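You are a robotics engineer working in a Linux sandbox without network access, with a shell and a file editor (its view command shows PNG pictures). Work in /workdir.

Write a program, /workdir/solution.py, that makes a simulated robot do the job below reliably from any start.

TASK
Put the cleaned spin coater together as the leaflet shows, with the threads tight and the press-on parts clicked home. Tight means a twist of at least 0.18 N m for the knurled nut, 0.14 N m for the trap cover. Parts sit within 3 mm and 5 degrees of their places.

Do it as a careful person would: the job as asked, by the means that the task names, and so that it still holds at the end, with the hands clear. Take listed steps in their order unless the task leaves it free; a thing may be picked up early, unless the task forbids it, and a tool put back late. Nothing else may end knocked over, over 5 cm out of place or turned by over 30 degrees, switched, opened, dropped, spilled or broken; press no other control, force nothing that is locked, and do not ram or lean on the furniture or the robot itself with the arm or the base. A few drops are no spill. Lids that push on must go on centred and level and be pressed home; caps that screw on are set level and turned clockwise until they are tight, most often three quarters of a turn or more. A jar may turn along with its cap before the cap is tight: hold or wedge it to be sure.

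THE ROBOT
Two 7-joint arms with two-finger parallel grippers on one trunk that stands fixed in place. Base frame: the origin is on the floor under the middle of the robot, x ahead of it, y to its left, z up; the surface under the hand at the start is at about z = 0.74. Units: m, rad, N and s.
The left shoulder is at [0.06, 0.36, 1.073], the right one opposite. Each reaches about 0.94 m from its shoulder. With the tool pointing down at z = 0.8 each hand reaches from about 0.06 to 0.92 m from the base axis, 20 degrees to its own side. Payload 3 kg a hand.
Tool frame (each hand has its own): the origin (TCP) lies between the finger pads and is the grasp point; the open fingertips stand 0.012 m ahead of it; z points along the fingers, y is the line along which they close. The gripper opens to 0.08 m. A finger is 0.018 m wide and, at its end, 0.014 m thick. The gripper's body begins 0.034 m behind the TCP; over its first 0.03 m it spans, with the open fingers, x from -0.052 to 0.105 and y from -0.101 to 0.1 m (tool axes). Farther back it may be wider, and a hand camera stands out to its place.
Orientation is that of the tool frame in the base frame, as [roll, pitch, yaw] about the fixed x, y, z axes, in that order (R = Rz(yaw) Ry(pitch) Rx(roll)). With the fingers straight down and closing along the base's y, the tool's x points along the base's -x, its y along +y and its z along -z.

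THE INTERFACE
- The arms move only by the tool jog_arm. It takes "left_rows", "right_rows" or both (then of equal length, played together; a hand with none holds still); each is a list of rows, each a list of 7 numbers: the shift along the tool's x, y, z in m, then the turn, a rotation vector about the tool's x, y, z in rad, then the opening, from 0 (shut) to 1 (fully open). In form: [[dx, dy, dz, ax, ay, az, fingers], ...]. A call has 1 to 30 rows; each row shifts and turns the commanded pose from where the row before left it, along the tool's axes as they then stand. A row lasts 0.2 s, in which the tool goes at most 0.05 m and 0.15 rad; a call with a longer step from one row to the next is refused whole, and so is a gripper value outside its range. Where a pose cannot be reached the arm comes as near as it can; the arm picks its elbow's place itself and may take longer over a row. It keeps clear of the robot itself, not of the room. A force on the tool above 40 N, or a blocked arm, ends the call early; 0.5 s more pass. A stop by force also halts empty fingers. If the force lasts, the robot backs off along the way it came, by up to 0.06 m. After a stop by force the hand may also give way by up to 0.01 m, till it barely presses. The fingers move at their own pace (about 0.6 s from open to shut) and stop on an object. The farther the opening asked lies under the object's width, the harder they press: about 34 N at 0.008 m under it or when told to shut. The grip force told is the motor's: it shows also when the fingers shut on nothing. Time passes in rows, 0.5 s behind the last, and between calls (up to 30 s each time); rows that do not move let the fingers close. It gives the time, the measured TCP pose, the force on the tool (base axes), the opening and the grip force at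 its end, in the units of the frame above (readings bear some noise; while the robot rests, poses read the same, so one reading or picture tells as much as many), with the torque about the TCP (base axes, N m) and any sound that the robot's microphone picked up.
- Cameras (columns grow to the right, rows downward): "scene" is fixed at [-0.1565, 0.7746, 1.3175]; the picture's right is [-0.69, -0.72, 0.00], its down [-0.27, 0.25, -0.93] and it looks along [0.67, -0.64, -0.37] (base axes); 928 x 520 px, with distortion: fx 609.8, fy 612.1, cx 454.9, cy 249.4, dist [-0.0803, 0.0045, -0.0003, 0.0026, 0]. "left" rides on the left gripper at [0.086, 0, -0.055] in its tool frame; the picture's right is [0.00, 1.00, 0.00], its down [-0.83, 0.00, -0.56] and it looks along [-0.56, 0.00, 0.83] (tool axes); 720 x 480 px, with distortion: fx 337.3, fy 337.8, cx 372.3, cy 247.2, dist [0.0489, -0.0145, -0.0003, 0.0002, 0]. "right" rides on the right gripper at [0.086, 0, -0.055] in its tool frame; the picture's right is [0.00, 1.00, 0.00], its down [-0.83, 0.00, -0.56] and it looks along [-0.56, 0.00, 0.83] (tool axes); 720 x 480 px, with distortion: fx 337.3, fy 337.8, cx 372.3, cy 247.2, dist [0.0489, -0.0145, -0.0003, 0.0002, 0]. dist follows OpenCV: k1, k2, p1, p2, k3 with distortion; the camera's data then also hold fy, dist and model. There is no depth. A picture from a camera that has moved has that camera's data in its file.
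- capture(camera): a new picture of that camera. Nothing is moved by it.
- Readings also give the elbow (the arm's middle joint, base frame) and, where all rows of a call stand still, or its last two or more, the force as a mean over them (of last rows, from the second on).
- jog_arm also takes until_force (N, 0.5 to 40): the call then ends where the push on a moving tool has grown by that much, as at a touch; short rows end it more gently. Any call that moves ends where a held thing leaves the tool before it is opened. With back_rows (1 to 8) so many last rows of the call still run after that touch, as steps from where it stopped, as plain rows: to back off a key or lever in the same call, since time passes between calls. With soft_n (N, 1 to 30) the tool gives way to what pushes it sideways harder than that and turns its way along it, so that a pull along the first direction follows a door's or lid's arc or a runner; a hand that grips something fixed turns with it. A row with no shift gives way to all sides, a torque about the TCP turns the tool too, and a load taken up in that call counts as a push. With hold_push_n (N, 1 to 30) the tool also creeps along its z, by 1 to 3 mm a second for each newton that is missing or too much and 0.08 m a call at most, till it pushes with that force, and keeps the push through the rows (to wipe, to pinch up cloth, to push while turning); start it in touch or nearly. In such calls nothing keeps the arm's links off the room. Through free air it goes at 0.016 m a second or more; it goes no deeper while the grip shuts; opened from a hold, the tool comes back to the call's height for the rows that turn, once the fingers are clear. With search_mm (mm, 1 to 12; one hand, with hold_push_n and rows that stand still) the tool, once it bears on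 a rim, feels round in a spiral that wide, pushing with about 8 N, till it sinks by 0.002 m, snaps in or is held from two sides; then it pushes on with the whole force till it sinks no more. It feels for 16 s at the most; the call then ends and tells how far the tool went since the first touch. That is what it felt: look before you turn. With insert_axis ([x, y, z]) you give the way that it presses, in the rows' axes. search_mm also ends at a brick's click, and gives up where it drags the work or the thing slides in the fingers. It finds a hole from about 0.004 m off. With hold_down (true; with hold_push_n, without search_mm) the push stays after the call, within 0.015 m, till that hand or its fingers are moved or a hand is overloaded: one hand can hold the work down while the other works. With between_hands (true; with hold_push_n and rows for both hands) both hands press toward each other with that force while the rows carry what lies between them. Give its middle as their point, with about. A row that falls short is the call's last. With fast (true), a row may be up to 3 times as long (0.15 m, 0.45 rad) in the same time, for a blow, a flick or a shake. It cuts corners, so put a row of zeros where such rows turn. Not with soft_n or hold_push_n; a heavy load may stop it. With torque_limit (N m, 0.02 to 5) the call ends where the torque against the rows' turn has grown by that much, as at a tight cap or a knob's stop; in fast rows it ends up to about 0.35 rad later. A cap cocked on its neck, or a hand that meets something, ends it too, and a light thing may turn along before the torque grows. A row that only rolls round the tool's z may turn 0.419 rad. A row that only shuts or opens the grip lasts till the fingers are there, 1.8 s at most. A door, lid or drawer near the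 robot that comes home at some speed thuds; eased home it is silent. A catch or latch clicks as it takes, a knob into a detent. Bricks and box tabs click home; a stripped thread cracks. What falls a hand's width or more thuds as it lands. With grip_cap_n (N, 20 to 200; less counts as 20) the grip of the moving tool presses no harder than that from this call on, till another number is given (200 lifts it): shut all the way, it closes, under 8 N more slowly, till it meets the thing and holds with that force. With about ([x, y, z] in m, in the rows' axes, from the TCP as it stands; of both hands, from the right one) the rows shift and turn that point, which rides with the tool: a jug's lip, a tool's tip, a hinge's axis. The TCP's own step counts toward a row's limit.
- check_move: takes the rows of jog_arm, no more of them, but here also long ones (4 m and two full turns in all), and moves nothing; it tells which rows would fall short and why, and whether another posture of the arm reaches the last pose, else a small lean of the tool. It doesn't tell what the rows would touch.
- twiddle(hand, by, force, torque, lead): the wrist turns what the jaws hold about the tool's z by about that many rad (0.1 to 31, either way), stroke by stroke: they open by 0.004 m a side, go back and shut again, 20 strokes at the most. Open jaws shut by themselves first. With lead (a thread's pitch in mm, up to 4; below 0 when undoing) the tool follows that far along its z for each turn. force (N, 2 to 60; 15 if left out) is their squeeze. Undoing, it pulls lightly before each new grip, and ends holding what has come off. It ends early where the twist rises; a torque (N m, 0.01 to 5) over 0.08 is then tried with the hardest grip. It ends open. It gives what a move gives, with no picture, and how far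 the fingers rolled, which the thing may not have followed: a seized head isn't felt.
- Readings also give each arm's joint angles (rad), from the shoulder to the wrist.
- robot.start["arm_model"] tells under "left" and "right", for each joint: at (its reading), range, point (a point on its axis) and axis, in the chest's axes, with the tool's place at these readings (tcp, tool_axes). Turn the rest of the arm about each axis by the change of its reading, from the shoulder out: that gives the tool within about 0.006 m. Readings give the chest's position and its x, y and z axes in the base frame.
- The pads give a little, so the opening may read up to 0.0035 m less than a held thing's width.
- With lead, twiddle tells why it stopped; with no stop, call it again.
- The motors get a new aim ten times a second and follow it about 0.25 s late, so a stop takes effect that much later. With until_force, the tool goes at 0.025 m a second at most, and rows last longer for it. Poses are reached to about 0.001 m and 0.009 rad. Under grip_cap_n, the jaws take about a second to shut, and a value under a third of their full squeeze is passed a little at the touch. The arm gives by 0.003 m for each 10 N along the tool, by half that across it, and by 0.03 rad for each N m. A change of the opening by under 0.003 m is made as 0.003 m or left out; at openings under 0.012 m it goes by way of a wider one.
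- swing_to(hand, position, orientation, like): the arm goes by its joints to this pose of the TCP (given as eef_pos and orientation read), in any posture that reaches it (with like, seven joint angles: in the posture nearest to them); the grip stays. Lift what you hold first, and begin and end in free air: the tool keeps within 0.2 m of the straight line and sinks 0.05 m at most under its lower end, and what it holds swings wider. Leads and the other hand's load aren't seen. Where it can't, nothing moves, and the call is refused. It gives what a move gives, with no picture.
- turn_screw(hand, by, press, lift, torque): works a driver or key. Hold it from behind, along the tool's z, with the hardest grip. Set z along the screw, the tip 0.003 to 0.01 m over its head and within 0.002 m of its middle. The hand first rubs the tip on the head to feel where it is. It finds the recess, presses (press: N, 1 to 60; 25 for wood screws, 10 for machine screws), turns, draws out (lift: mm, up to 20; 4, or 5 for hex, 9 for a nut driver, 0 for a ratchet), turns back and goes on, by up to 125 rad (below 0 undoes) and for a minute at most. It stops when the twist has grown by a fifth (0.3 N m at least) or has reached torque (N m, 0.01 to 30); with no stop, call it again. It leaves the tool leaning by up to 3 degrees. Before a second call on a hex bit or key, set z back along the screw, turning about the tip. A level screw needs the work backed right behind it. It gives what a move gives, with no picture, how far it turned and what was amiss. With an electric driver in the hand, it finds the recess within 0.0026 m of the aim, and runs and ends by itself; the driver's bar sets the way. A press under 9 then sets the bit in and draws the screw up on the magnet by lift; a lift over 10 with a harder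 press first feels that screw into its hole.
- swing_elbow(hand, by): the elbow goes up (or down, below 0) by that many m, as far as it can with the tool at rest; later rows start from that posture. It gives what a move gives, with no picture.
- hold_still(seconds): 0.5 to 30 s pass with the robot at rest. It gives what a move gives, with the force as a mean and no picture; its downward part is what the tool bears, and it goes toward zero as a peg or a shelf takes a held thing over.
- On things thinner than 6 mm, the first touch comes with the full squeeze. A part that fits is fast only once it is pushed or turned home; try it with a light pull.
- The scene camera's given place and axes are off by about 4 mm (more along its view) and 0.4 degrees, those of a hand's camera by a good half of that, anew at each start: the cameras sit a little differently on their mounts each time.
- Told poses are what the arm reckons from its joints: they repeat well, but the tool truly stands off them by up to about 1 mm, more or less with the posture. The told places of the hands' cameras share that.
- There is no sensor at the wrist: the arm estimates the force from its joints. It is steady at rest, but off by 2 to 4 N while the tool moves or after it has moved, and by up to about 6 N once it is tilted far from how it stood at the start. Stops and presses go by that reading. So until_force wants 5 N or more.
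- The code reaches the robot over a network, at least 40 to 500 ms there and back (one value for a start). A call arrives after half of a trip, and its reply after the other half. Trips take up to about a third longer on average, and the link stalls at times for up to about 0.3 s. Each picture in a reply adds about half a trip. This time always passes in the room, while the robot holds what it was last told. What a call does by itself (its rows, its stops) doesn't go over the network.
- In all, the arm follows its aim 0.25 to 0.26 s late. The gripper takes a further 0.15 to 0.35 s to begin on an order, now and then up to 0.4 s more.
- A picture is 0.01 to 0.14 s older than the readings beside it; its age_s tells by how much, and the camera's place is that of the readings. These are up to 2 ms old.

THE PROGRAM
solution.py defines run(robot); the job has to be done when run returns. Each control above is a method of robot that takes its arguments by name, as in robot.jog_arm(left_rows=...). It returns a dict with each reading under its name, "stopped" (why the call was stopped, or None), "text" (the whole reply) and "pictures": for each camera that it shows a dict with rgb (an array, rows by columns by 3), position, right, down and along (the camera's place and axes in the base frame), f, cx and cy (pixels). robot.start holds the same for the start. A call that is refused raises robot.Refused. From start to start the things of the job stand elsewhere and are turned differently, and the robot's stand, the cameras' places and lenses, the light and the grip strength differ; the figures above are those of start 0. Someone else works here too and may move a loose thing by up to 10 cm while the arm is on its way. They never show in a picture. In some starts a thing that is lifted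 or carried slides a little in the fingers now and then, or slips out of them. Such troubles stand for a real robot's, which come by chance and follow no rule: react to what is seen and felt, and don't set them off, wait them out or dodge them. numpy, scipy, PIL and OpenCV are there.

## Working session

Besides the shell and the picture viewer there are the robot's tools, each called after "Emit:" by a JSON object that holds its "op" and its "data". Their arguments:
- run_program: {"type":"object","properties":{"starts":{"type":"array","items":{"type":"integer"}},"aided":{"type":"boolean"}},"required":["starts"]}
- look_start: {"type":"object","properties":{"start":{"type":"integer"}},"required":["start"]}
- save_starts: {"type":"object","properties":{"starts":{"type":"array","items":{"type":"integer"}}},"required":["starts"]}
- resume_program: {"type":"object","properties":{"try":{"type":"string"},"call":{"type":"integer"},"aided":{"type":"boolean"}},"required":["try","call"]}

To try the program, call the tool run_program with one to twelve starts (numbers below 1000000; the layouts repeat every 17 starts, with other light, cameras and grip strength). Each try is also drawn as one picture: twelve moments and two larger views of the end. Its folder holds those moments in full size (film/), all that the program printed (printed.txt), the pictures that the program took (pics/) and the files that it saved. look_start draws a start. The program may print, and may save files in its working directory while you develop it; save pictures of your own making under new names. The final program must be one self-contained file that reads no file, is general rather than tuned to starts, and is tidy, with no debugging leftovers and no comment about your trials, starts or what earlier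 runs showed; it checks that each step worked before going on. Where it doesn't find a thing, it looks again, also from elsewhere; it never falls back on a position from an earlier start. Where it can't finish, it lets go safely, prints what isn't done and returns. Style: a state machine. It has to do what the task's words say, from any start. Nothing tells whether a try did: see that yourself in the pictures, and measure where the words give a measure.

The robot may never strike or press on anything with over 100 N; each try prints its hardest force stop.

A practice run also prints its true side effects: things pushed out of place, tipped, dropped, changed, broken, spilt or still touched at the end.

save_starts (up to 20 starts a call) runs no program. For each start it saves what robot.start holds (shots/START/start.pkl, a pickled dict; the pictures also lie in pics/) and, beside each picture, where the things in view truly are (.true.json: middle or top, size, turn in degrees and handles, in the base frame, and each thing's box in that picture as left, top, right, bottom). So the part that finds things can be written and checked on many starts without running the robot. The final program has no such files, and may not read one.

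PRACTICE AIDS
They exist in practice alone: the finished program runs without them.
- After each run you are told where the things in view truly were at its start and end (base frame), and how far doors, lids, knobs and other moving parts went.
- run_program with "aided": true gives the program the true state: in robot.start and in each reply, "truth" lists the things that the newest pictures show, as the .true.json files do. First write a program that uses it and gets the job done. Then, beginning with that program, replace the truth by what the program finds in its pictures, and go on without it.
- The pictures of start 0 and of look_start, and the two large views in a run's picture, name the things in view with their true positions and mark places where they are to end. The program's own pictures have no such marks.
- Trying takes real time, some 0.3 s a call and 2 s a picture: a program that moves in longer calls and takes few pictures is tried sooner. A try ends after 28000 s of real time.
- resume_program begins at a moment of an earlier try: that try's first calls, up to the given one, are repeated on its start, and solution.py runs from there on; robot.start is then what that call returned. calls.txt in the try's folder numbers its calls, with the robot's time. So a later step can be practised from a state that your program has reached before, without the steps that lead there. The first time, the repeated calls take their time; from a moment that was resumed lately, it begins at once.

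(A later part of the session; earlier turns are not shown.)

```bash
cd /workdir && wc -l src/*.py devsrc/*.py && cat mk.sh mkdev.sh
```

```text
   71 src/a_geometry.py
  155 src/b_solids.py
  120 src/c_catalogue.py
  200 src/d_arm.py
  215 src/e_vision.py
  180 src/f_finder.py
  329 src/g_planner.py
  365 src/h_job.py
   88 devsrc/log.py
 1723 total
#!/bin/bash
cd /workdir; cat src/[a-z]_*.py > tmp/lib.py
#!/bin/bash
cd /workdir; ./mk.sh; cat tmp/lib.py devsrc/log.py "$@" > solution.py; python3 -c "import ast;ast.parse(open('solution.py').read())"
```

```bash
cd /workdir && cat src/a_*.py src/b_*.py src/c_*.py
```

```text
import itertools
from collections import Counter
from dataclasses import dataclass, field
from enum import Enum, auto

import cv2
import numpy as np
from scipy import fft
from scipy.spatial.transform import Rotation

MM = 1e-3
UP = np.array([0.0, 0.0, 1.0])


# --------------------------------------------------------------------------------------
# Frames
# --------------------------------------------------------------------------------------

def turn(vector):
    """Rotation matrix of a rotation vector."""
    return cv2.Rodrigues(np.asarray(vector, float))[0]


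def turn_vector(matrix):
    return Rotation.from_matrix(matrix).as_rotvec()


def frame(position=(0, 0, 0), rotation=None):
    pose = np.eye(4)
    pose[:3, 3] = position
    if rotation is not None:
        pose[:3, :3] = rotation
    return pose


def upright(x, y, z, yaw=0.0):
    return frame((x, y, z), turn(yaw * UP))


def shifted(pose, shift):
    return frame(pose[:3, 3] + shift, pose[:3, :3])


def inverse(pose):
    return frame(-pose[:3, 3] @ pose[:3, :3], pose[:3, :3].T)


def carry(pose, points):
    """Points given in the frame `pose`, expressed in its parent frame."""
    return np.asarray(points) @ pose[:3, :3].T + pose[:3, 3]


def unit(vectors):
    return vectors / np.maximum(np.linalg.norm(vectors, axis=-1, keepdims=True), 1e-12)


def wrap(angle):
    return (angle + np.pi) % (2 * np.pi) - np.pi


def heading(pose):
    return np.arctan2(pose[1, 0], pose[0, 0])


def angle_between(a, b):
    return np.arctan2(np.linalg.norm(np.cross(a, b)), np.dot(a, b))


def turn_onto(a, b):
    """The smallest rotation that takes direction a to direction b."""
    return turn(unit(np.cross(a, b)) * angle_between(a, b))


# --------------------------------------------------------------------------------------
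# Solids. They are described in mm and answer in m.
# --------------------------------------------------------------------------------------

def circle(radius, centre):
    """Points and tangents along a level circle."""
    angles = np.linspace(0, 2 * np.pi, int(np.clip(radius / MM * 4, 16, 96)), endpoint=False)
    ring = np.c_[np.cos(angles), np.sin(angles), np.zeros_like(angles)]
    return centre + radius * ring, np.cross(UP, ring)


def segment(start, end):
    """Points and tangents along a straight edge."""
    count = int(np.clip(np.linalg.norm(end - start) / (1.6 * MM), 2, 50))
    along = (np.arange(count)[:, None] + 0.5) / count
    return start + along * (end - start), np.tile(unit(end - start), (count, 1))


def joined(curves):
    return tuple(np.vstack([np.zeros((0, 3))] + [curve[i] for curve in curves]) for i in (0, 1))


class Turned:
    """A body of revolution about z.

    `section` lists the corners (radius, height) of its cut, counter-clockwise, `rims`
    the circles (radius, height) that show as edges, and `marks` those seen only from near.
    """

    CELL = 0.2 * MM
    MARGIN = 3 * MM
    NEAR = 0.22

    def __init__(self, section, rims=(), marks=(), at=(0, 0)):
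        self.section = np.array(section, float) * MM
        self.origin = np.array([*at, 0]) * MM
        self.rims, self.marks = (joined([circle(r * MM, self.origin + h * MM * UP) for r, h in circles])
                                 for circles in (rims, marks))
        self.skin = joined([circle(r, self.origin + h * UP) for r, h in self.section])[0][::3]
        (_, low), (radius, high) = self.section.min(0), self.section.max(0)
        self.centre = self.origin + (low + high) / 2 * UP
        self.reach = np.hypot(radius, (high - low) / 2)
        self.corner = np.array([0, low - self.MARGIN])
        size = (np.array([radius, high]) + self.MARGIN - self.corner) / self.CELL
        inside = np.zeros(size[::-1].astype(int) + 1, np.uint8)
        cv2.fillPoly(inside, [np.rint((self.section - self.corner) / self.CELL).astype(int)], 1)
        self.table = self.CELL * (cv2.distanceTransform(1 - inside, cv2.DIST_L2, 0)
                                  - cv2.distanceTransform(inside, cv2.DIST_L2, 0))

    def distance(self, points):
        offset = points - self.origin
        cell = (np.c_[np.hypot(offset[:, 0], offset[:, 1]), offset[:, 2]] - self.corner) / self.CELL
        near = np.clip(cell, 0, np.array(self.table.shape[::-1]) - 1)
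        column, row = np.rint(near).astype(int).T
        return self.table[row, column] + np.linalg.norm(cell - near, axis=1) * self.CELL

    def edges(self, eye):
        """The rims, and the outline of the outer walls as seen from `eye`."""
        curves = [self.rims] + [self.marks] * bool(np.linalg.norm(eye - self.centre) < self.NEAR)
        x, y, z = eye - self.origin
        for low, high in zip(self.section, np.roll(self.section, -1, 0)):
            spread, rise = high - low
            cosine = (low[0] * rise + spread * (z - low[1])) / max(rise * np.hypot(x, y), 1e-9)
            if rise > 3 * MM and abs(cosine) < 0.9:
                for angle in np.arctan2(y, x) + np.array([-1, 1]) * np.arccos(cosine):
                    ends = [(r * np.cos(angle), r * np.sin(angle), h) for r, h in (low, high)]
                    curves.append(segment(*(self.origin + ends)))
        return joined(curves)


class Block:
    """A box between two corners, with holes drawn on its top: (x, radius, is square)."""

    def __init__(self, low, high, holes=(), lean=0.0):
        low, high = np.array(low) * MM, np.array(high) * MM
        self.axes = turn((0, lean, 0))
        self.half = (high - low) / 2
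        self.centre = self.axes @ (low + high) / 2
        self.reach = np.linalg.norm(self.half)
        corners = np.array(list(itertools.product(*zip(low, high))))
        curves = [segment(a, b) for a, b in itertools.combinations(corners, 2)
                  if np.count_nonzero(a != b) == 1]
        for x, radius, square in holes:
            middle = np.array([x * MM, 0, high[2]])
            ends = middle + radius * MM * np.array([(1, 1, 0), (-1, 1, 0), (-1, -1, 0), (1, -1, 0)])
            curves += (list(map(segment, ends, np.roll(ends, 1, 0))) if square
                       else [circle(radius * MM, middle)])
        self.rims = tuple(part @ self.axes.T for part in joined(curves))
        self.skin = self.rims[0][::3]

    def distance(self, points):
        beyond = np.abs((points - self.centre) @ self.axes) - self.half
        return np.linalg.norm(np.maximum(beyond, 0), axis=1) + np.minimum(beyond.max(1), 0)

    def edges(self, eye):
        return self.rims


@dataclass
class Body:
    """Some solids at a pose."""

    solids: list
    pose: np.ndarray

    @property
    def centre(self):
        return carry(self.pose, max(self.solids, key=lambda solid: solid.reach).centre)

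    @property
    def skin(self):
        """Points on its edges, to stand for it in tests of room."""
        return carry(self.pose, np.vstack([solid.skin for solid in self.solids]))

    def moved(self, motion):
        return Body(self.solids, motion @ self.pose)

    def edges(self, eye):
        """Points and tangents along its edges, hidden ones included."""
        points, tangents = joined([solid.edges(carry(inverse(self.pose), eye)) for solid in self.solids])
        return carry(self.pose, points), tangents @ self.pose[:3, :3].T

    def hides(self, points, eye):
        """For each point, whether the body stands between it and the eye."""
        points, eye = carry(inverse(self.pose), points), carry(inverse(self.pose), eye)
        rays, lengths = unit(eye - points), np.linalg.norm(eye - points, axis=1)
        hidden = np.zeros(len(points), bool)
        for solid in self.solids:
            nearest = ((solid.centre - points) * rays).sum(1)
            chord = solid.reach ** 2 + nearest ** 2 - ((solid.centre - points) ** 2).sum(1)
            chord = np.sqrt(np.maximum(chord, 0))
            travelled = np.maximum(nearest - chord, 0.8 * MM)
            limit = np.minimum(nearest + chord, lengths)
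            for step in range(30):
                live = np.flatnonzero((travelled < limit) & ~hidden)
                if not live.size:
                    break
                gap = solid.distance(points[live] + rays[live] * travelled[live, None])
                hidden[live] = gap < -0.3 * MM
                travelled[live] += np.maximum(gap, (0.6 + 0.1 * step) * MM)
        return hidden


def clearance(points, bodies, enough=0.03):
    """The least distance from the points to the bodies, counted up to `enough`."""
    least = enough
    for body in bodies:
        local = carry(inverse(body.pose), points)
        for solid in body.solids:
            near = ((local - solid.centre) ** 2).sum(1) < (solid.reach + enough) ** 2
            if near.any():
                least = min(least, solid.distance(local[near]).min())
    return least


# --------------------------------------------------------------------------------------
# The coater's parts and the things around them. Lengths are in mm, heights from the foot.
# --------------------------------------------------------------------------------------

def drum(radius, top, foot=0, bore=0, chamfer=0, rims=(), **more):
    """A cylinder or tube, with the rims that it has anyway and some more."""
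    section = [(bore, foot), (radius, foot), (radius, top - chamfer), (radius - chamfer, top), (bore, top)]
    own = {(radius, foot), (radius, top - chamfer), (radius - chamfer, top), (bore, top)}
    return Turned(section, [rim for rim in sorted(own) + list(rims) if rim[0] > 0], **more)


def chuck(radius, grooves):
    marks = [(middle + side, 22.2) for middle in grooves for side in (-0.5, 0.5)]
    return [drum(radius, 22, 15, marks=marks), drum(9.4, 15)]


TABLE = 0.74
DECK = 63
SPINDLE, POST, KNOB_SHAFT = (-58, 0), (47, 0), (110, -66)
JAR_RING, TRAP, SMALL_PEG, MEDIUM_PEG = (110, -12), (110, 58), (47, -60), (47, 62)

HOUSING = [Block((-139, -89, 6), (139, 89, DECK - 0.5))]
FIXTURES = [
    drum(18, 83, DECK, at=SPINDLE, chamfer=2), drum(5.9, 95, 83, at=SPINDLE),
    drum(4, 108, 95, at=SPINDLE, chamfer=1), drum(12.9, 113, DECK, at=POST),
    Block((42, -5, 113), (52, 5, 187)), drum(4, 203.5, 187, at=POST, chamfer=1),
    drum(24, 75, DECK, bore=21, rims=[(21, DECK)], at=JAR_RING),
    drum(14.4, 71.3, DECK, at=TRAP),
    drum(2.9, 85.6, 72, at=TRAP, chamfer=0.8), drum(7, 65, DECK, at=KNOB_SHAFT),
    drum(2.9, 77, 65, at=KNOB_SHAFT, chamfer=0.8),
    drum(4, 75, DECK, at=SMALL_PEG, chamfer=1), drum(4, 75, DECK, at=MEDIUM_PEG, chamfer=1)]

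LEAFLET = [Block((0, -210, 0), (1, 210, 312), lean=np.radians(29))]
LEAFLET_FOOT = [Block((0, -210, 0), (1, 210, 1))]
BESIDE_LEAFLET = [Block((0, low, 0), (1, low + 100, 1)) for low in (-320, 220)]
STAND = [Block((-54, -24, 0), (54, 24, 27))]
LINER_BOX = [Block((-90, -54.5, 0), (90, 54.5, 60))]


@dataclass(eq=False)
class Part:
    """A part, where it belongs and how it is handled."""

    name: str
    solids: list
    tint: tuple           # how much lighter and redder than the table it looks
    place: tuple          # in the base's frame
    mouth: float          # height of its foot over the table as it meets what takes it
    seat: float           # the same when it is home
    grips: tuple          # heights over its foot at which the fingers may take it
    width: float          # between the fingers
    host: str = None      # the part that takes it, if not the base
    rests: float = None   # height of its foot before it is pressed or screwed home
    wall: tuple = None    # radius, height and thickness of a wall that may be pinched
    clicks: bool = False
    pitch: float = 0.0
    tight: float = 0.0    # N m
    offsets: tuple = ()   # places along a bar at which it may be taken

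    def __post_init__(self):
        self.rests = self.rests or self.seat
        self.home = frame(np.array([*self.place, self.seat]) * MM)

    @property
    def radius(self):
        return np.linalg.norm(Body(self.solids, np.eye(4)).skin[:, :2], axis=1).max()


PARTS = {part.name: part for part in [
    Part("catch bowl",
         [drum(65, 42, bore=62.2, rims=[(62, 4)]), Turned([(21, 0), (63, 0), (63, 4), (21, 4)]),
          drum(21.8, 18, 4, bore=18.5)],
         (0.34, 0.05), SPINDLE, 83, 62, (19,), 43.6, wall=(63.6, 40, 2.8)),
    Part("spindle guard", [drum(26, 12, bore=6.5, chamfer=2)],
         (0.75, -0.15), SPINDLE, 87, 75.3, (14,), 52),
    Part("large chuck", chuck(25, (7.5, 14.9, 21.2)),
         (-0.6, 0.04), SPINDLE, 108, 95.6, (22,), 50, rests=97.3, clicks=True),
    Part("fragment adapter", [drum(28.8, 10, bore=2.5, marks=[(4.3, 10.7), (5.9, 10.7)])],
         (0.6, -0.07), SPINDLE, 118, 111.6, (13.5,), 57.6, host="large chuck"),
    Part("splash ring",
         [Turned([(58, 0), (61.5, 0), (61.5, 7), (67, 7), (67, 10), (62, 10), (45.5, 26), (45.5, 39),
                  (42, 39), (42, 23), (58, 7)], [(67, 7), (67, 10), (45.5, 26), (45.5, 39), (42, 38.5)])],
         (0.1, 0.02), SPINDLE, 104, 97.8, (), 0, host="catch bowl", wall=(43.75, 41.5, 3.5)),
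    Part("lid",
         [drum(46.9, 9.5, 6, bore=8), Turned([(38, 0), (41.5, 0), (41.5, 6), (38, 6)]),
          drum(15, 26.5, 10, bore=8)],
         (-0.84, 0.1), SPINDLE, 137, 131, (24,), 30, host="splash ring"),
    Part("speed knob", [drum(11.7, 17.6)],
         (-0.43, 0.94), KNOB_SHAFT, 77, 64.5, (16, 20), 23.4, rests=65.8, clicks=True),
    Part("waste jar",
         [Turned([(0, 0), (19, 0), (20, 1), (20, 34), (14, 40), (14, 50), (0, 50)],
                 [(19.3, 0), (20, 15.3), (20, 29), (20, 34), (14, 50)])],
         (-0.47, 0.5), JAR_RING, 75, 62.8, (32, 36), 40),
    Part("bronze element", [drum(9, 24, bore=3.4)],
         (-0.7, 0.35), TRAP, 86, 71, (20, 25), 18),
    Part("vent cap", [drum(18, 12), drum(3, 18, 12)],
         (0.7, -0.1), JAR_RING, 113, 104.5, (13.5,), 36, host="waste jar", rests=105.7, clicks=True),
    Part("trap cover", [drum(18.5, 42)],
         (0.55, -0.09), TRAP, 72, 63, (38,), 37, rests=67.5, pitch=1.5, tight=0.14),
    Part("small chuck", [drum(7.5, 22, marks=[(r, 22.2) for r in (1.7, 2.7, 4, 5, 5.9)])],
         (-0.6, 0.02), SMALL_PEG, 75, 63, (21, 26), 15),
    Part("medium chuck", chuck(16, (4.8, 9.55, 13.55)),
         (-0.3, 0.0), MEDIUM_PEG, 75, 63, (22, 26), 32),
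    Part("post sleeve", [drum(12.5, 58, bore=7.8)],
         (-0.4, -0.02), POST, 187, 113, (60,), 25),
    Part("dispense arm", [Block((-119, -14, 0), (14, 14, 16), [(0, 5.3, True), (-105, 4.3, False)])],
         (-1.4, 0.13), POST, 187, 171, (14,), 28, offsets=(-24, -8, -44, -64, -84, -104)),
    Part("knurled nut", [drum(13.3, 16, 7.5, bore=4), drum(9, 7.5, bore=4)],
         (0.4, 0.03), POST, 203.5, 187, (15,), 26.6, rests=194.5, pitch=1.25, tight=0.18),
    Part("syringe filter", [drum(3.7, 27), drum(15.1, 34, 27), drum(7.1, 44, 35, bore=3.4)],
         (0.48, 0.02), SPINDLE, 187, 161, (37.5,), 30, host="dispense arm"),
    Part("resist syringe",
         [Turned([(0, 0), (2.7, 0), (2.7, 8), (11, 12), (11, 73.6), (0, 73.6)],
                 [(2.7, 0), (11, 12), (11, 73.6)],
                 [(11, h + side) for h in (23.5, 33.5, 43.5, 53.5) for side in (-0.4, 0.4)])],
         (-0.46, 0.6), SPINDLE, 205, 197, (45, 58, 32, 66), 22, host="syringe filter", rests=199, clicks=True),
    Part("syringe head", [drum(14.5, 14.7), drum(3, 22.2, 15.5)],
         (-0.55, 0.08), SPINDLE, 271, 263, (13.5,), 29, host="resist syringe", rests=269, clicks=True)]}
```

```bash
cd /workdir && cat src/d_*.py src/e_*.py
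```

```text
# --------------------------------------------------------------------------------------
# Arms
# --------------------------------------------------------------------------------------

FULL_OPENING, NARROWEST = 0.08, 0.0125
SLACK, RELEASE = 0.010, 0.006
DOWN = np.diag([-1.0, 1.0, -1.0])


class Setback(Exception):
    """A step did not go as planned."""


def tool_axes(yaw, tilt=0.0):
    """Fingers down. At yaw 0 the camera is toward the robot; a tilt raises the camera."""
    return turn(yaw * UP) @ turn((0, tilt, 0)) @ DOWN


def lean_and_yaw(axes):
    """Splits the tool's axes into a lean from straight down and a roll about the fingers."""
    lean = turn_onto(-UP, axes[:, 2])
    return turn_vector(lean), heading(lean.T @ axes @ DOWN)


def slab(xs, ys, zs, spacing=6):
    sides = [np.linspace(low, high, int(abs(high - low) / spacing) + 2 if high != low else 1)
             for low, high in (xs, ys, zs)]
    return np.stack(np.meshgrid(*sides), -1).reshape(-1, 3) * MM


PALM = np.vstack([
    slab((-20, 20), (-102, 102), (-34, -34)), slab((-22, 22), (-102, 102), (-70, -70), 11),
    slab((-52, -30), (-15, 15), (-40, -40)), slab((78, 107), (-13, 13), (-44, -44)),
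    slab((20, 107), (-10, 10), (-68, -68)), slab((-22, 22), (-102, 102), (-105, -105), 11),
    *(circle(r * MM, z * MM * UP)[0] for r, z in ((32, -95), (44, -110), (44, -125), (70, -135),
                                                  (90, -140), (90, -200)))])


def finger_points(opening):
    half = opening / 2 / MM
    finger = np.vstack([slab((-wide, wide), (half, half + thick), (z, z), 4) for z, wide, thick
                        in ((12, 9, 14), (2, 9, 16.5), (-6, 9.5, 19), (-14, 10, 21.5), (-24, 10, 26))])
    return np.vstack([finger, finger * (1, -1, 1)])


def hand_points(opening):
    """Points on the hand's surface in the tool frame."""
    return np.vstack([PALM, finger_points(opening)])


class Linkage:
    """An arm's joints, to tell beforehand which poses it reaches."""

    MARGINS = (0.2, 0.15, 0.2, 0.1, 0.2, 0.12, 0.25)

    def __init__(self, model, chest):
        self.rest = np.array(model["at"])
        self.low, self.high = np.array(model["range"]).T + np.outer((1, -1), self.MARGINS)
        self.pivots = carry(chest, model["point"])
        self.axes = unit(np.array(model["axis"]) @ chest[:3, :3].T)
        self.tool = chest @ frame(model["tcp"], np.transpose(model["tool_axes"]))

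    def forward(self, joints):
        """Tool position and axes, and the joints' pivots and axes, for rows of angles."""
        spin, shift = np.tile(np.eye(3), (len(joints), 1, 1)), np.zeros((len(joints), 3))
        pivots, axes = [], []
        for pivot, axis, angle in zip(self.pivots, self.axes, (joints - self.rest).T):
            pivots.append(spin @ pivot + shift)
            axes.append(spin @ axis)
            spin = spin @ Rotation.from_rotvec(angle[:, None] * axis).as_matrix()
            shift = pivots[-1] - spin @ pivot
        return (spin @ self.tool[:3, 3] + shift, spin @ self.tool[:3, :3],
                np.stack(pivots, 1), np.stack(axes, 1))

    def solve(self, poses, seeds):
        """Joint angles near the seeds, and whether they reach the poses well inside the stops."""
        joints = np.clip(seeds, self.low, self.high)
        for _ in range(40):
            position, spin, pivots, axes = self.forward(joints)
            error = np.c_[poses[:, :3, 3] - position,
                          0.3 * turn_vector(poses[:, :3, :3] @ spin.transpose(0, 2, 1))]
            slope = np.concatenate([np.cross(axes, position[:, None] - pivots), 0.3 * axes], 2)
            normal = slope.transpose(0, 2, 1) @ slope + 4e-4 * np.eye(6)
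            step = (slope @ np.linalg.solve(normal, error[..., None]))[..., 0]
            step /= np.maximum(1, np.abs(step).max(1, keepdims=True) / 0.3)
            joints = np.clip(joints + step, self.low, self.high)
        return joints, np.linalg.norm(error, axis=1) < 0.5 * MM


class Arm:
    """One arm with its gripper."""

    STEP, TURN = 0.045, 0.14

    def __init__(self, robot, hand):
        self.robot, self.hand = robot, hand
        self.side = 1 if hand == "left" else -1
        self.reading = robot.start
        chest = frame(robot.start["chest position"], np.transpose(robot.start["chest axes"]))
        self.linkage = Linkage(robot.start["arm_model"][hand], chest)
        self.asked = FULL_OPENING
        self.mount = np.eye(4)
        self.heard = ""

    def told(self, name):
        return np.array(self.reading[f"{self.hand}_{name}"], float)

    @property
    def pose(self):
        axes = Rotation.from_euler("xyz", self.told("orientation")).as_matrix()
        return frame(self.told("eef_pos"), axes)

    @property
    def opening(self):
        return float(self.told("opening"))

    def postures(self, poses, seeds=None):
        """Elbow-up joint angles for the poses, and whether each is in reach."""
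        if seeds is None:
            seeds = []
            for pose in poses:
                x, y, _ = pose[:3, 3] - self.linkage.pivots[0]
                bearing = self.side * np.arctan2(y, x)
                roll = self.side * lean_and_yaw(pose[:3, :3])[1] - bearing
                seeds.append((-bearing, 0.3, 0, 1.9, 0, 1.3, wrap(roll + np.pi / 4) - np.pi / 4))
        return self.linkage.solve(np.array(poses), np.array(seeds))

    def rows(self, poses, step):
        rows, here = [], self.pose
        for goal in poses:
            change = inverse(here) @ goal
            shift, spin = change[:3, 3], turn_vector(change[:3, :3])
            count = int(max(np.linalg.norm(shift) / step, np.linalg.norm(spin) / self.TURN)) + 1
            rows += [[*(shift @ turn(spin * i / count) / count), *(spin / count)] for i in range(count)]
            here = goal
        return rows

    def play(self, rows, **options):
        """Runs the rows; tells why they were stopped, if they were."""
        rows = [[*map(float, row), self.asked / FULL_OPENING] for row in rows]
        for first in range(0, len(rows), 30):
            self.reading = self.robot.jog_arm(**{f"{self.hand}_rows": rows[first:first + 30]}, **options)
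            self.heard += self.reading.get("heard") or ""
            if self.reading["stopped"]:
                break
        return self.reading["stopped"]

    def move(self, *poses, step=STEP):
        """Goes through free air."""
        self.check(self.play(self.rows(poses, step) + [np.zeros(6)]), poses[-1])

    def swing(self, goal, posture):
        """Goes through free air by the joints' own way."""
        self.reading = self.robot.swing_to(
            hand=self.hand, position=goal[:3, 3].tolist(), like=posture.tolist(),
            orientation=Rotation.from_matrix(goal[:3, :3]).as_euler("xyz").tolist())
        self.check(self.reading["stopped"], goal)

    def check(self, stopped, goal):
        miss = inverse(goal) @ self.pose
        if stopped:
            raise Setback(stopped)
        if np.linalg.norm(miss[:3, 3]) > 8 * MM or np.linalg.norm(turn_vector(miss[:3, :3])) > 0.05:
            raise Setback("the arm fell short")

    def feel(self, shift, force=8.0, step=5 * MM):
        """Shifts the tool slowly; tells whether it met something on the way."""
        return bool(self.play(self.rows([shifted(self.pose, shift)], step), until_force=force))

    def search(self, force):
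        """Feels round for the way in, pressing straight down."""
        down = (-UP @ self.pose[:3, :3]).tolist()
        self.play(np.zeros((10, 6)), hold_push_n=force, search_mm=4, insert_axis=down)

    def roll(self, angle, pace=0.4, **options):
        """Turns about the fingers; tells why it was stopped, if it was, and how far it got."""
        count, before = int(np.ceil(abs(angle) / pace - 1e-6)), self.pose
        stopped = self.play([(0, 0, 0, 0, 0, angle / count)] * count, **options)
        return stopped, angle / 2 + wrap(heading(inverse(before) @ self.pose) - angle / 2)

    def ask_opening(self, width):
        """Sets the opening that the fingers take with the next move."""
        self.asked = float(np.clip(width, NARROWEST, FULL_OPENING))

    def open(self, width):
        self.ask_opening(width)
        self.play([np.zeros(6)])

    def shut(self):
        self.asked = 0.0
        self.play([np.zeros(6)])

    def grips(self, width):
        return self.asked == 0 and max(width - 5 * MM, 1.2 * MM) < self.opening < width + 2.5 * MM

    def look(self):
        self.reading = {**self.reading, **self.robot.capture(camera=self.hand)}
        return View(self.reading["pictures"][self.hand], self)


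# --------------------------------------------------------------------------------------
# Pictures, and models held against their edges
# --------------------------------------------------------------------------------------

def sample(image, pixels):
    """The image's values at any array of pixel positions."""
    flat = np.asarray(pixels, np.float32).reshape(-1, 2)
    rows = np.pad(flat, ((0, -len(flat) % 512 + 512), (0, 0))).reshape(-1, 512, 2)
    values = cv2.remap(image, rows, None, cv2.INTER_LINEAR)
    return values.reshape(-1, *image.shape[2:])[:len(flat)].reshape(pixels.shape[:-1] + image.shape[2:])


def edge_field(image, floor):
    """Per pixel the direction of the edge as (cos, sin) of twice its angle, up to 1 long."""
    across, down = (cv2.Sobel(image, -1, *order, scale=1 / 8) for order in ((1, 0), (0, 1)))
    xx, yy, xy = (cv2.GaussianBlur(cv2.transform(a * b, np.ones((1, 3))), (0, 0), 0.6)
                  for a, b in ((across, across), (down, down), (across, down)))
    strength = np.sqrt(xx + yy) + 1e-6
    return np.dstack([yy - xx, -2 * xy]) / (strength * (strength + floor))[..., None]


def doubled(directions):
    x, y = np.moveaxis(unit(directions), -1, 0)
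    return np.stack([x * x - y * y, 2 * x * y], -1)


def finger_hulls(opening):
    """Corners of convex pieces that cover the fingers, in the tool frame."""
    half = opening / 2 / MM
    levels = [[(x, half + y, z) for x in (-wide, wide) for y in span] for z, wide, span
              in ((12.5, 9.5, (-0.3, 14.5)), (-6.5, 9.5, (-0.3, 18)), (-36, 12, (4, 40)))]
    return [np.array(low + high) * (1, side, 1) * MM
            for low, high in zip(levels, levels[1:]) for side in (-1, 1)]


class View:
    """A picture from a hand's camera, freed of distortion."""

    def __init__(self, picture, arm):
        self.arm = arm
        self.lens = np.array([[picture["f"], 0, picture["cx"]],
                              [0, picture.get("fy", picture["f"]), picture["cy"]], [0, 0, 1]])
        axes = np.transpose([picture["right"], picture["down"], picture["along"]])
        self.told = frame(picture["position"], Rotation.from_matrix(axes).as_matrix())
        self.tool = arm.pose
        rgb = np.asarray(picture["rgb"], np.float32)
        self.size = rgb.shape[1::-1]
        source, _ = cv2.initUndistortRectifyMap(self.lens, np.array(picture.get("dist", np.zeros(5))),
                                                None, self.lens, self.size, cv2.CV_32FC2)
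        self.image = cv2.GaussianBlur(cv2.remap(rgb, source, None, cv2.INTER_CUBIC), (0, 0), 0.6)
        self.grain = 3 + 2 * np.median(np.linalg.norm(np.diff(self.image, axis=1), axis=2))
        usable = ((source > 0) & (source < np.array(self.size) - 1)).all(2).astype(np.uint8)
        for hull in finger_hulls(arm.opening):
            corners = self.project(carry(self.tool, hull))
            cv2.fillConvexPoly(usable, cv2.convexHull(np.rint(corners).astype(np.int32)), 0)
        self.usable = cv2.erode(usable, np.ones((5, 5)), borderValue=0).astype(np.float32)
        self.field = edge_field(self.image, self.grain) * self.usable[..., None]

    @property
    def pose(self):
        return self.told @ self.arm.mount

    @property
    def eye(self):
        return self.pose[:3, 3]

    def pixels(self, seen):
        """Pixel positions of points given in the camera's frame."""
        return seen @ self.lens[:2].T / np.maximum(seen[..., 2:], 5 * MM)

    def project(self, points):
        return self.pixels(carry(inverse(self.pose), points))

    def shows(self, points, others=()):
        """Which of the points lie in the picture with nothing in front of them."""
        shown = sample(self.usable, self.project(points)) > 0.99
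        shown &= carry(inverse(self.pose), points)[:, 2] > 0.01
        for body in others:
            shown[shown] = ~body.hides(points[shown], self.eye)
        return shown

    def tint(self, body):
        """How much lighter and how much redder than its surroundings the body looks."""
        pixels = self.project(body.edges(self.eye)[0])
        middle = (pixels.min(0) + pixels.max(0)) / 2
        inside, around = np.zeros((2, *self.usable.shape), np.uint8)
        cv2.fillConvexPoly(inside, cv2.convexHull(np.rint(0.8 * pixels + 0.2 * middle).astype(np.int32)), 1)
        cv2.circle(around, np.rint(middle).astype(int), int(1.5 * np.abs(pixels - middle).max() + 25), 1, -1)
        own, other = (np.median(self.image[mask > 0], axis=0) + 2 for mask in (inside, around - inside))
        red, green, _ = np.log(np.maximum(own, 1) / np.maximum(other, 1))
        return green, red - green


class Sight:
    """The edges of some bodies that one view shows."""

    def __init__(self, view, bodies, others=()):
        self.view = view
        points, tangents = joined([body.edges(view.eye) for body in bodies])
        shown = view.shows(points, [*bodies, *others])
        self.points, self.tangents = points[shown], tangents[shown]

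    def trace(self, motions):
        """The edges' pixels and directions after one motion of the bodies, or each of many."""
        seen = np.swapaxes(inverse(self.view.pose) @ motions, -1, -2)
        pixels, ahead = (self.view.pixels(points @ seen[..., :3, :3] + seen[..., 3:, :3])
                         for points in (self.points, self.points + 0.1 * MM * self.tangents))
        return pixels, ahead - pixels

    def agreement(self, motions):
        """For each motion, how much the picture bears the edges out, summed over their points."""
        sums = []
        for some in np.array_split(motions, len(motions) // 300 + 1):
            pixels, directions = self.trace(some)
            aligned = (sample(self.view.field, pixels) * doubled(directions)).sum(-1)
            sums.append(np.maximum(aligned, -0.1).sum(-1))
        return np.concatenate(sums)

    def matches(self, motion, reach):
        """For each point the picture's edge nearby: its pixel, its normal and a weight."""
        pixels, directions = self.trace(motion)
        normals = unit(directions)[:, ::-1] * (1, -1)
        steps = np.arange(-reach - 0.75, reach + 0.76, 0.25)
        strip = sample(self.view.image, pixels[:, None] + steps[:, None] * normals[:, None])
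        slope = np.linalg.norm(strip[:, 4:] - strip[:, :-4], axis=2)
        before, here, after = slope[:, :-2], slope[:, 1:-1], slope[:, 2:]
        offsets = steps[3:-3] + 0.125 * (after - before) / np.maximum(2 * here - before - after, 1e-3)
        merit = here / (here + self.view.grain) * ((here >= before) & (here > after))
        best = np.arange(len(pixels)), (merit * np.exp(-0.5 * (steps[3:-3] / reach) ** 2)).argmax(1)
        found = pixels + np.clip(offsets[best], -reach, reach)[:, None] * normals
        aligned = (sample(self.view.field, found) * doubled(directions)).sum(1)
        return found, normals, np.maximum(aligned, 0) * (merit[best] > 0)


def support(sights, motion=np.eye(4)):
    """The share of the visible edges that the pictures bear out."""
    count = sum(len(sight.points) for sight in sights)
    return sum(sight.agreement(motion[None])[0] for sight in sights) / max(count, 30)


def fit(sights, motion, spreads, reaches=(2.5, 1.5, 1.25)):
    """Adjusts some values until the edges lie on those in the pictures.

    motion(values, sight) moves the sight's edges; `spreads` tells how far each value may be
    expected to lie from zero.
    """
    scaled = np.zeros(len(spreads))
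    for reach in reaches if sights else ():
        matches = [sight.matches(motion(scaled * spreads, sight), reach) for sight in sights]
        trust = np.concatenate([weight for _, _, weight in matches])

        def misses(trial):
            return np.concatenate([((sight.trace(motion(trial * spreads, sight))[0] - found) * normals).sum(1)
                                   for sight, (found, normals, _) in zip(sights, matches)])

        miss = misses(scaled)
        slope = np.transpose([(misses(scaled + 0.01 * row) - miss) / 0.01 for row in np.eye(len(scaled))])
        step = np.zeros_like(scaled)
        for _ in range(8):
            weighted = slope.T * trust / (1 + ((miss + slope @ step) / (0.4 * reach)) ** 2)
            step = -np.linalg.solve(weighted @ slope + 4 * np.eye(len(step)), weighted @ miss + 4 * scaled)
        scaled = scaled + step
    return scaled * spreads


def about(pivot, changes):
    """The motions that shift along and turn about the pivot's axes by six values each."""
    motions = np.tile(np.eye(4), (*changes.shape[:-1], 1, 1))
    motions[..., :3, :3] = Rotation.from_rotvec(changes[..., 3:]).as_matrix()
    motions[..., :3, 3] = changes[..., :3]
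    return pivot @ motions @ inverse(pivot)


def freedom(x=0.0, y=0.0, z=0.0, roll=0.0, pitch=0.0, yaw=0.0):
    """Six values for `about`, of shifts in mm and turns in degrees."""
    return np.r_[np.array([x, y, z]) * MM, np.radians([roll, pitch, yaw])]


def sights_of(views, bodies, others=()):
    return [sight for sight in (Sight(view, bodies, others) for view in views) if len(sight.points) > 5]


def settle(views, bodies, others, spreads, spans=None, pivot=None):
    """The motion that brings the bodies onto their edges in the views, and its support.

    All motions within `spans` are tried first; the best one is then refined.
    """
    pivot = frame(bodies[0].centre) if pivot is None else pivot
    sights, rough = sights_of(views, bodies, others), np.eye(4)
    if sights and spans is not None:
        pace = min(np.linalg.norm(view.eye - pivot[:3, 3]) for view in views) / 170
        lever = max(np.linalg.norm(sight.points - pivot[:3, 3], axis=1).mean() for sight in sights)
        counts = np.minimum(np.ceil(spans * np.repeat([1, lever], 3) / pace), 14).astype(int)
        grid = itertools.product(*(np.linspace(-span, span, 2 * n + 1) for span, n in zip(spans, counts)))
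        motions = about(pivot, np.array(list(grid)))
        rough = motions[sum(sight.agreement(motions) for sight in sights).argmax()]
        pivot = rough @ pivot
        sights = sights_of(views, [body.moved(rough) for body in bodies], others)
    fine = about(pivot, fit(sights, lambda change, _: about(pivot, change), spreads))
    return fine @ rough, support(sights, fine)


def calibrate(arm, views, body):
    """Finds how the arm's camera really sits from its views of a known body."""
    spreads = np.r_[freedom(3, 3, 0.1, yaw=1), freedom(2, 2, 3, 0.25, 0.25, 0.25)]
    for _ in range(2):
        pivot = frame(body.centre)
        values = fit(sights_of(views, [body]),
                     lambda trial, sight: inverse(about(sight.view.pose, trial[6:])) @ about(pivot, trial[:6]),
                     spreads, (6, 4, 2.5, 1.5, 1.25))
        arm.mount = arm.mount @ about(np.eye(4), values[6:])
        body = body.moved(about(pivot, values[:6]))
    return body, support(sights_of(views, [body]))
```

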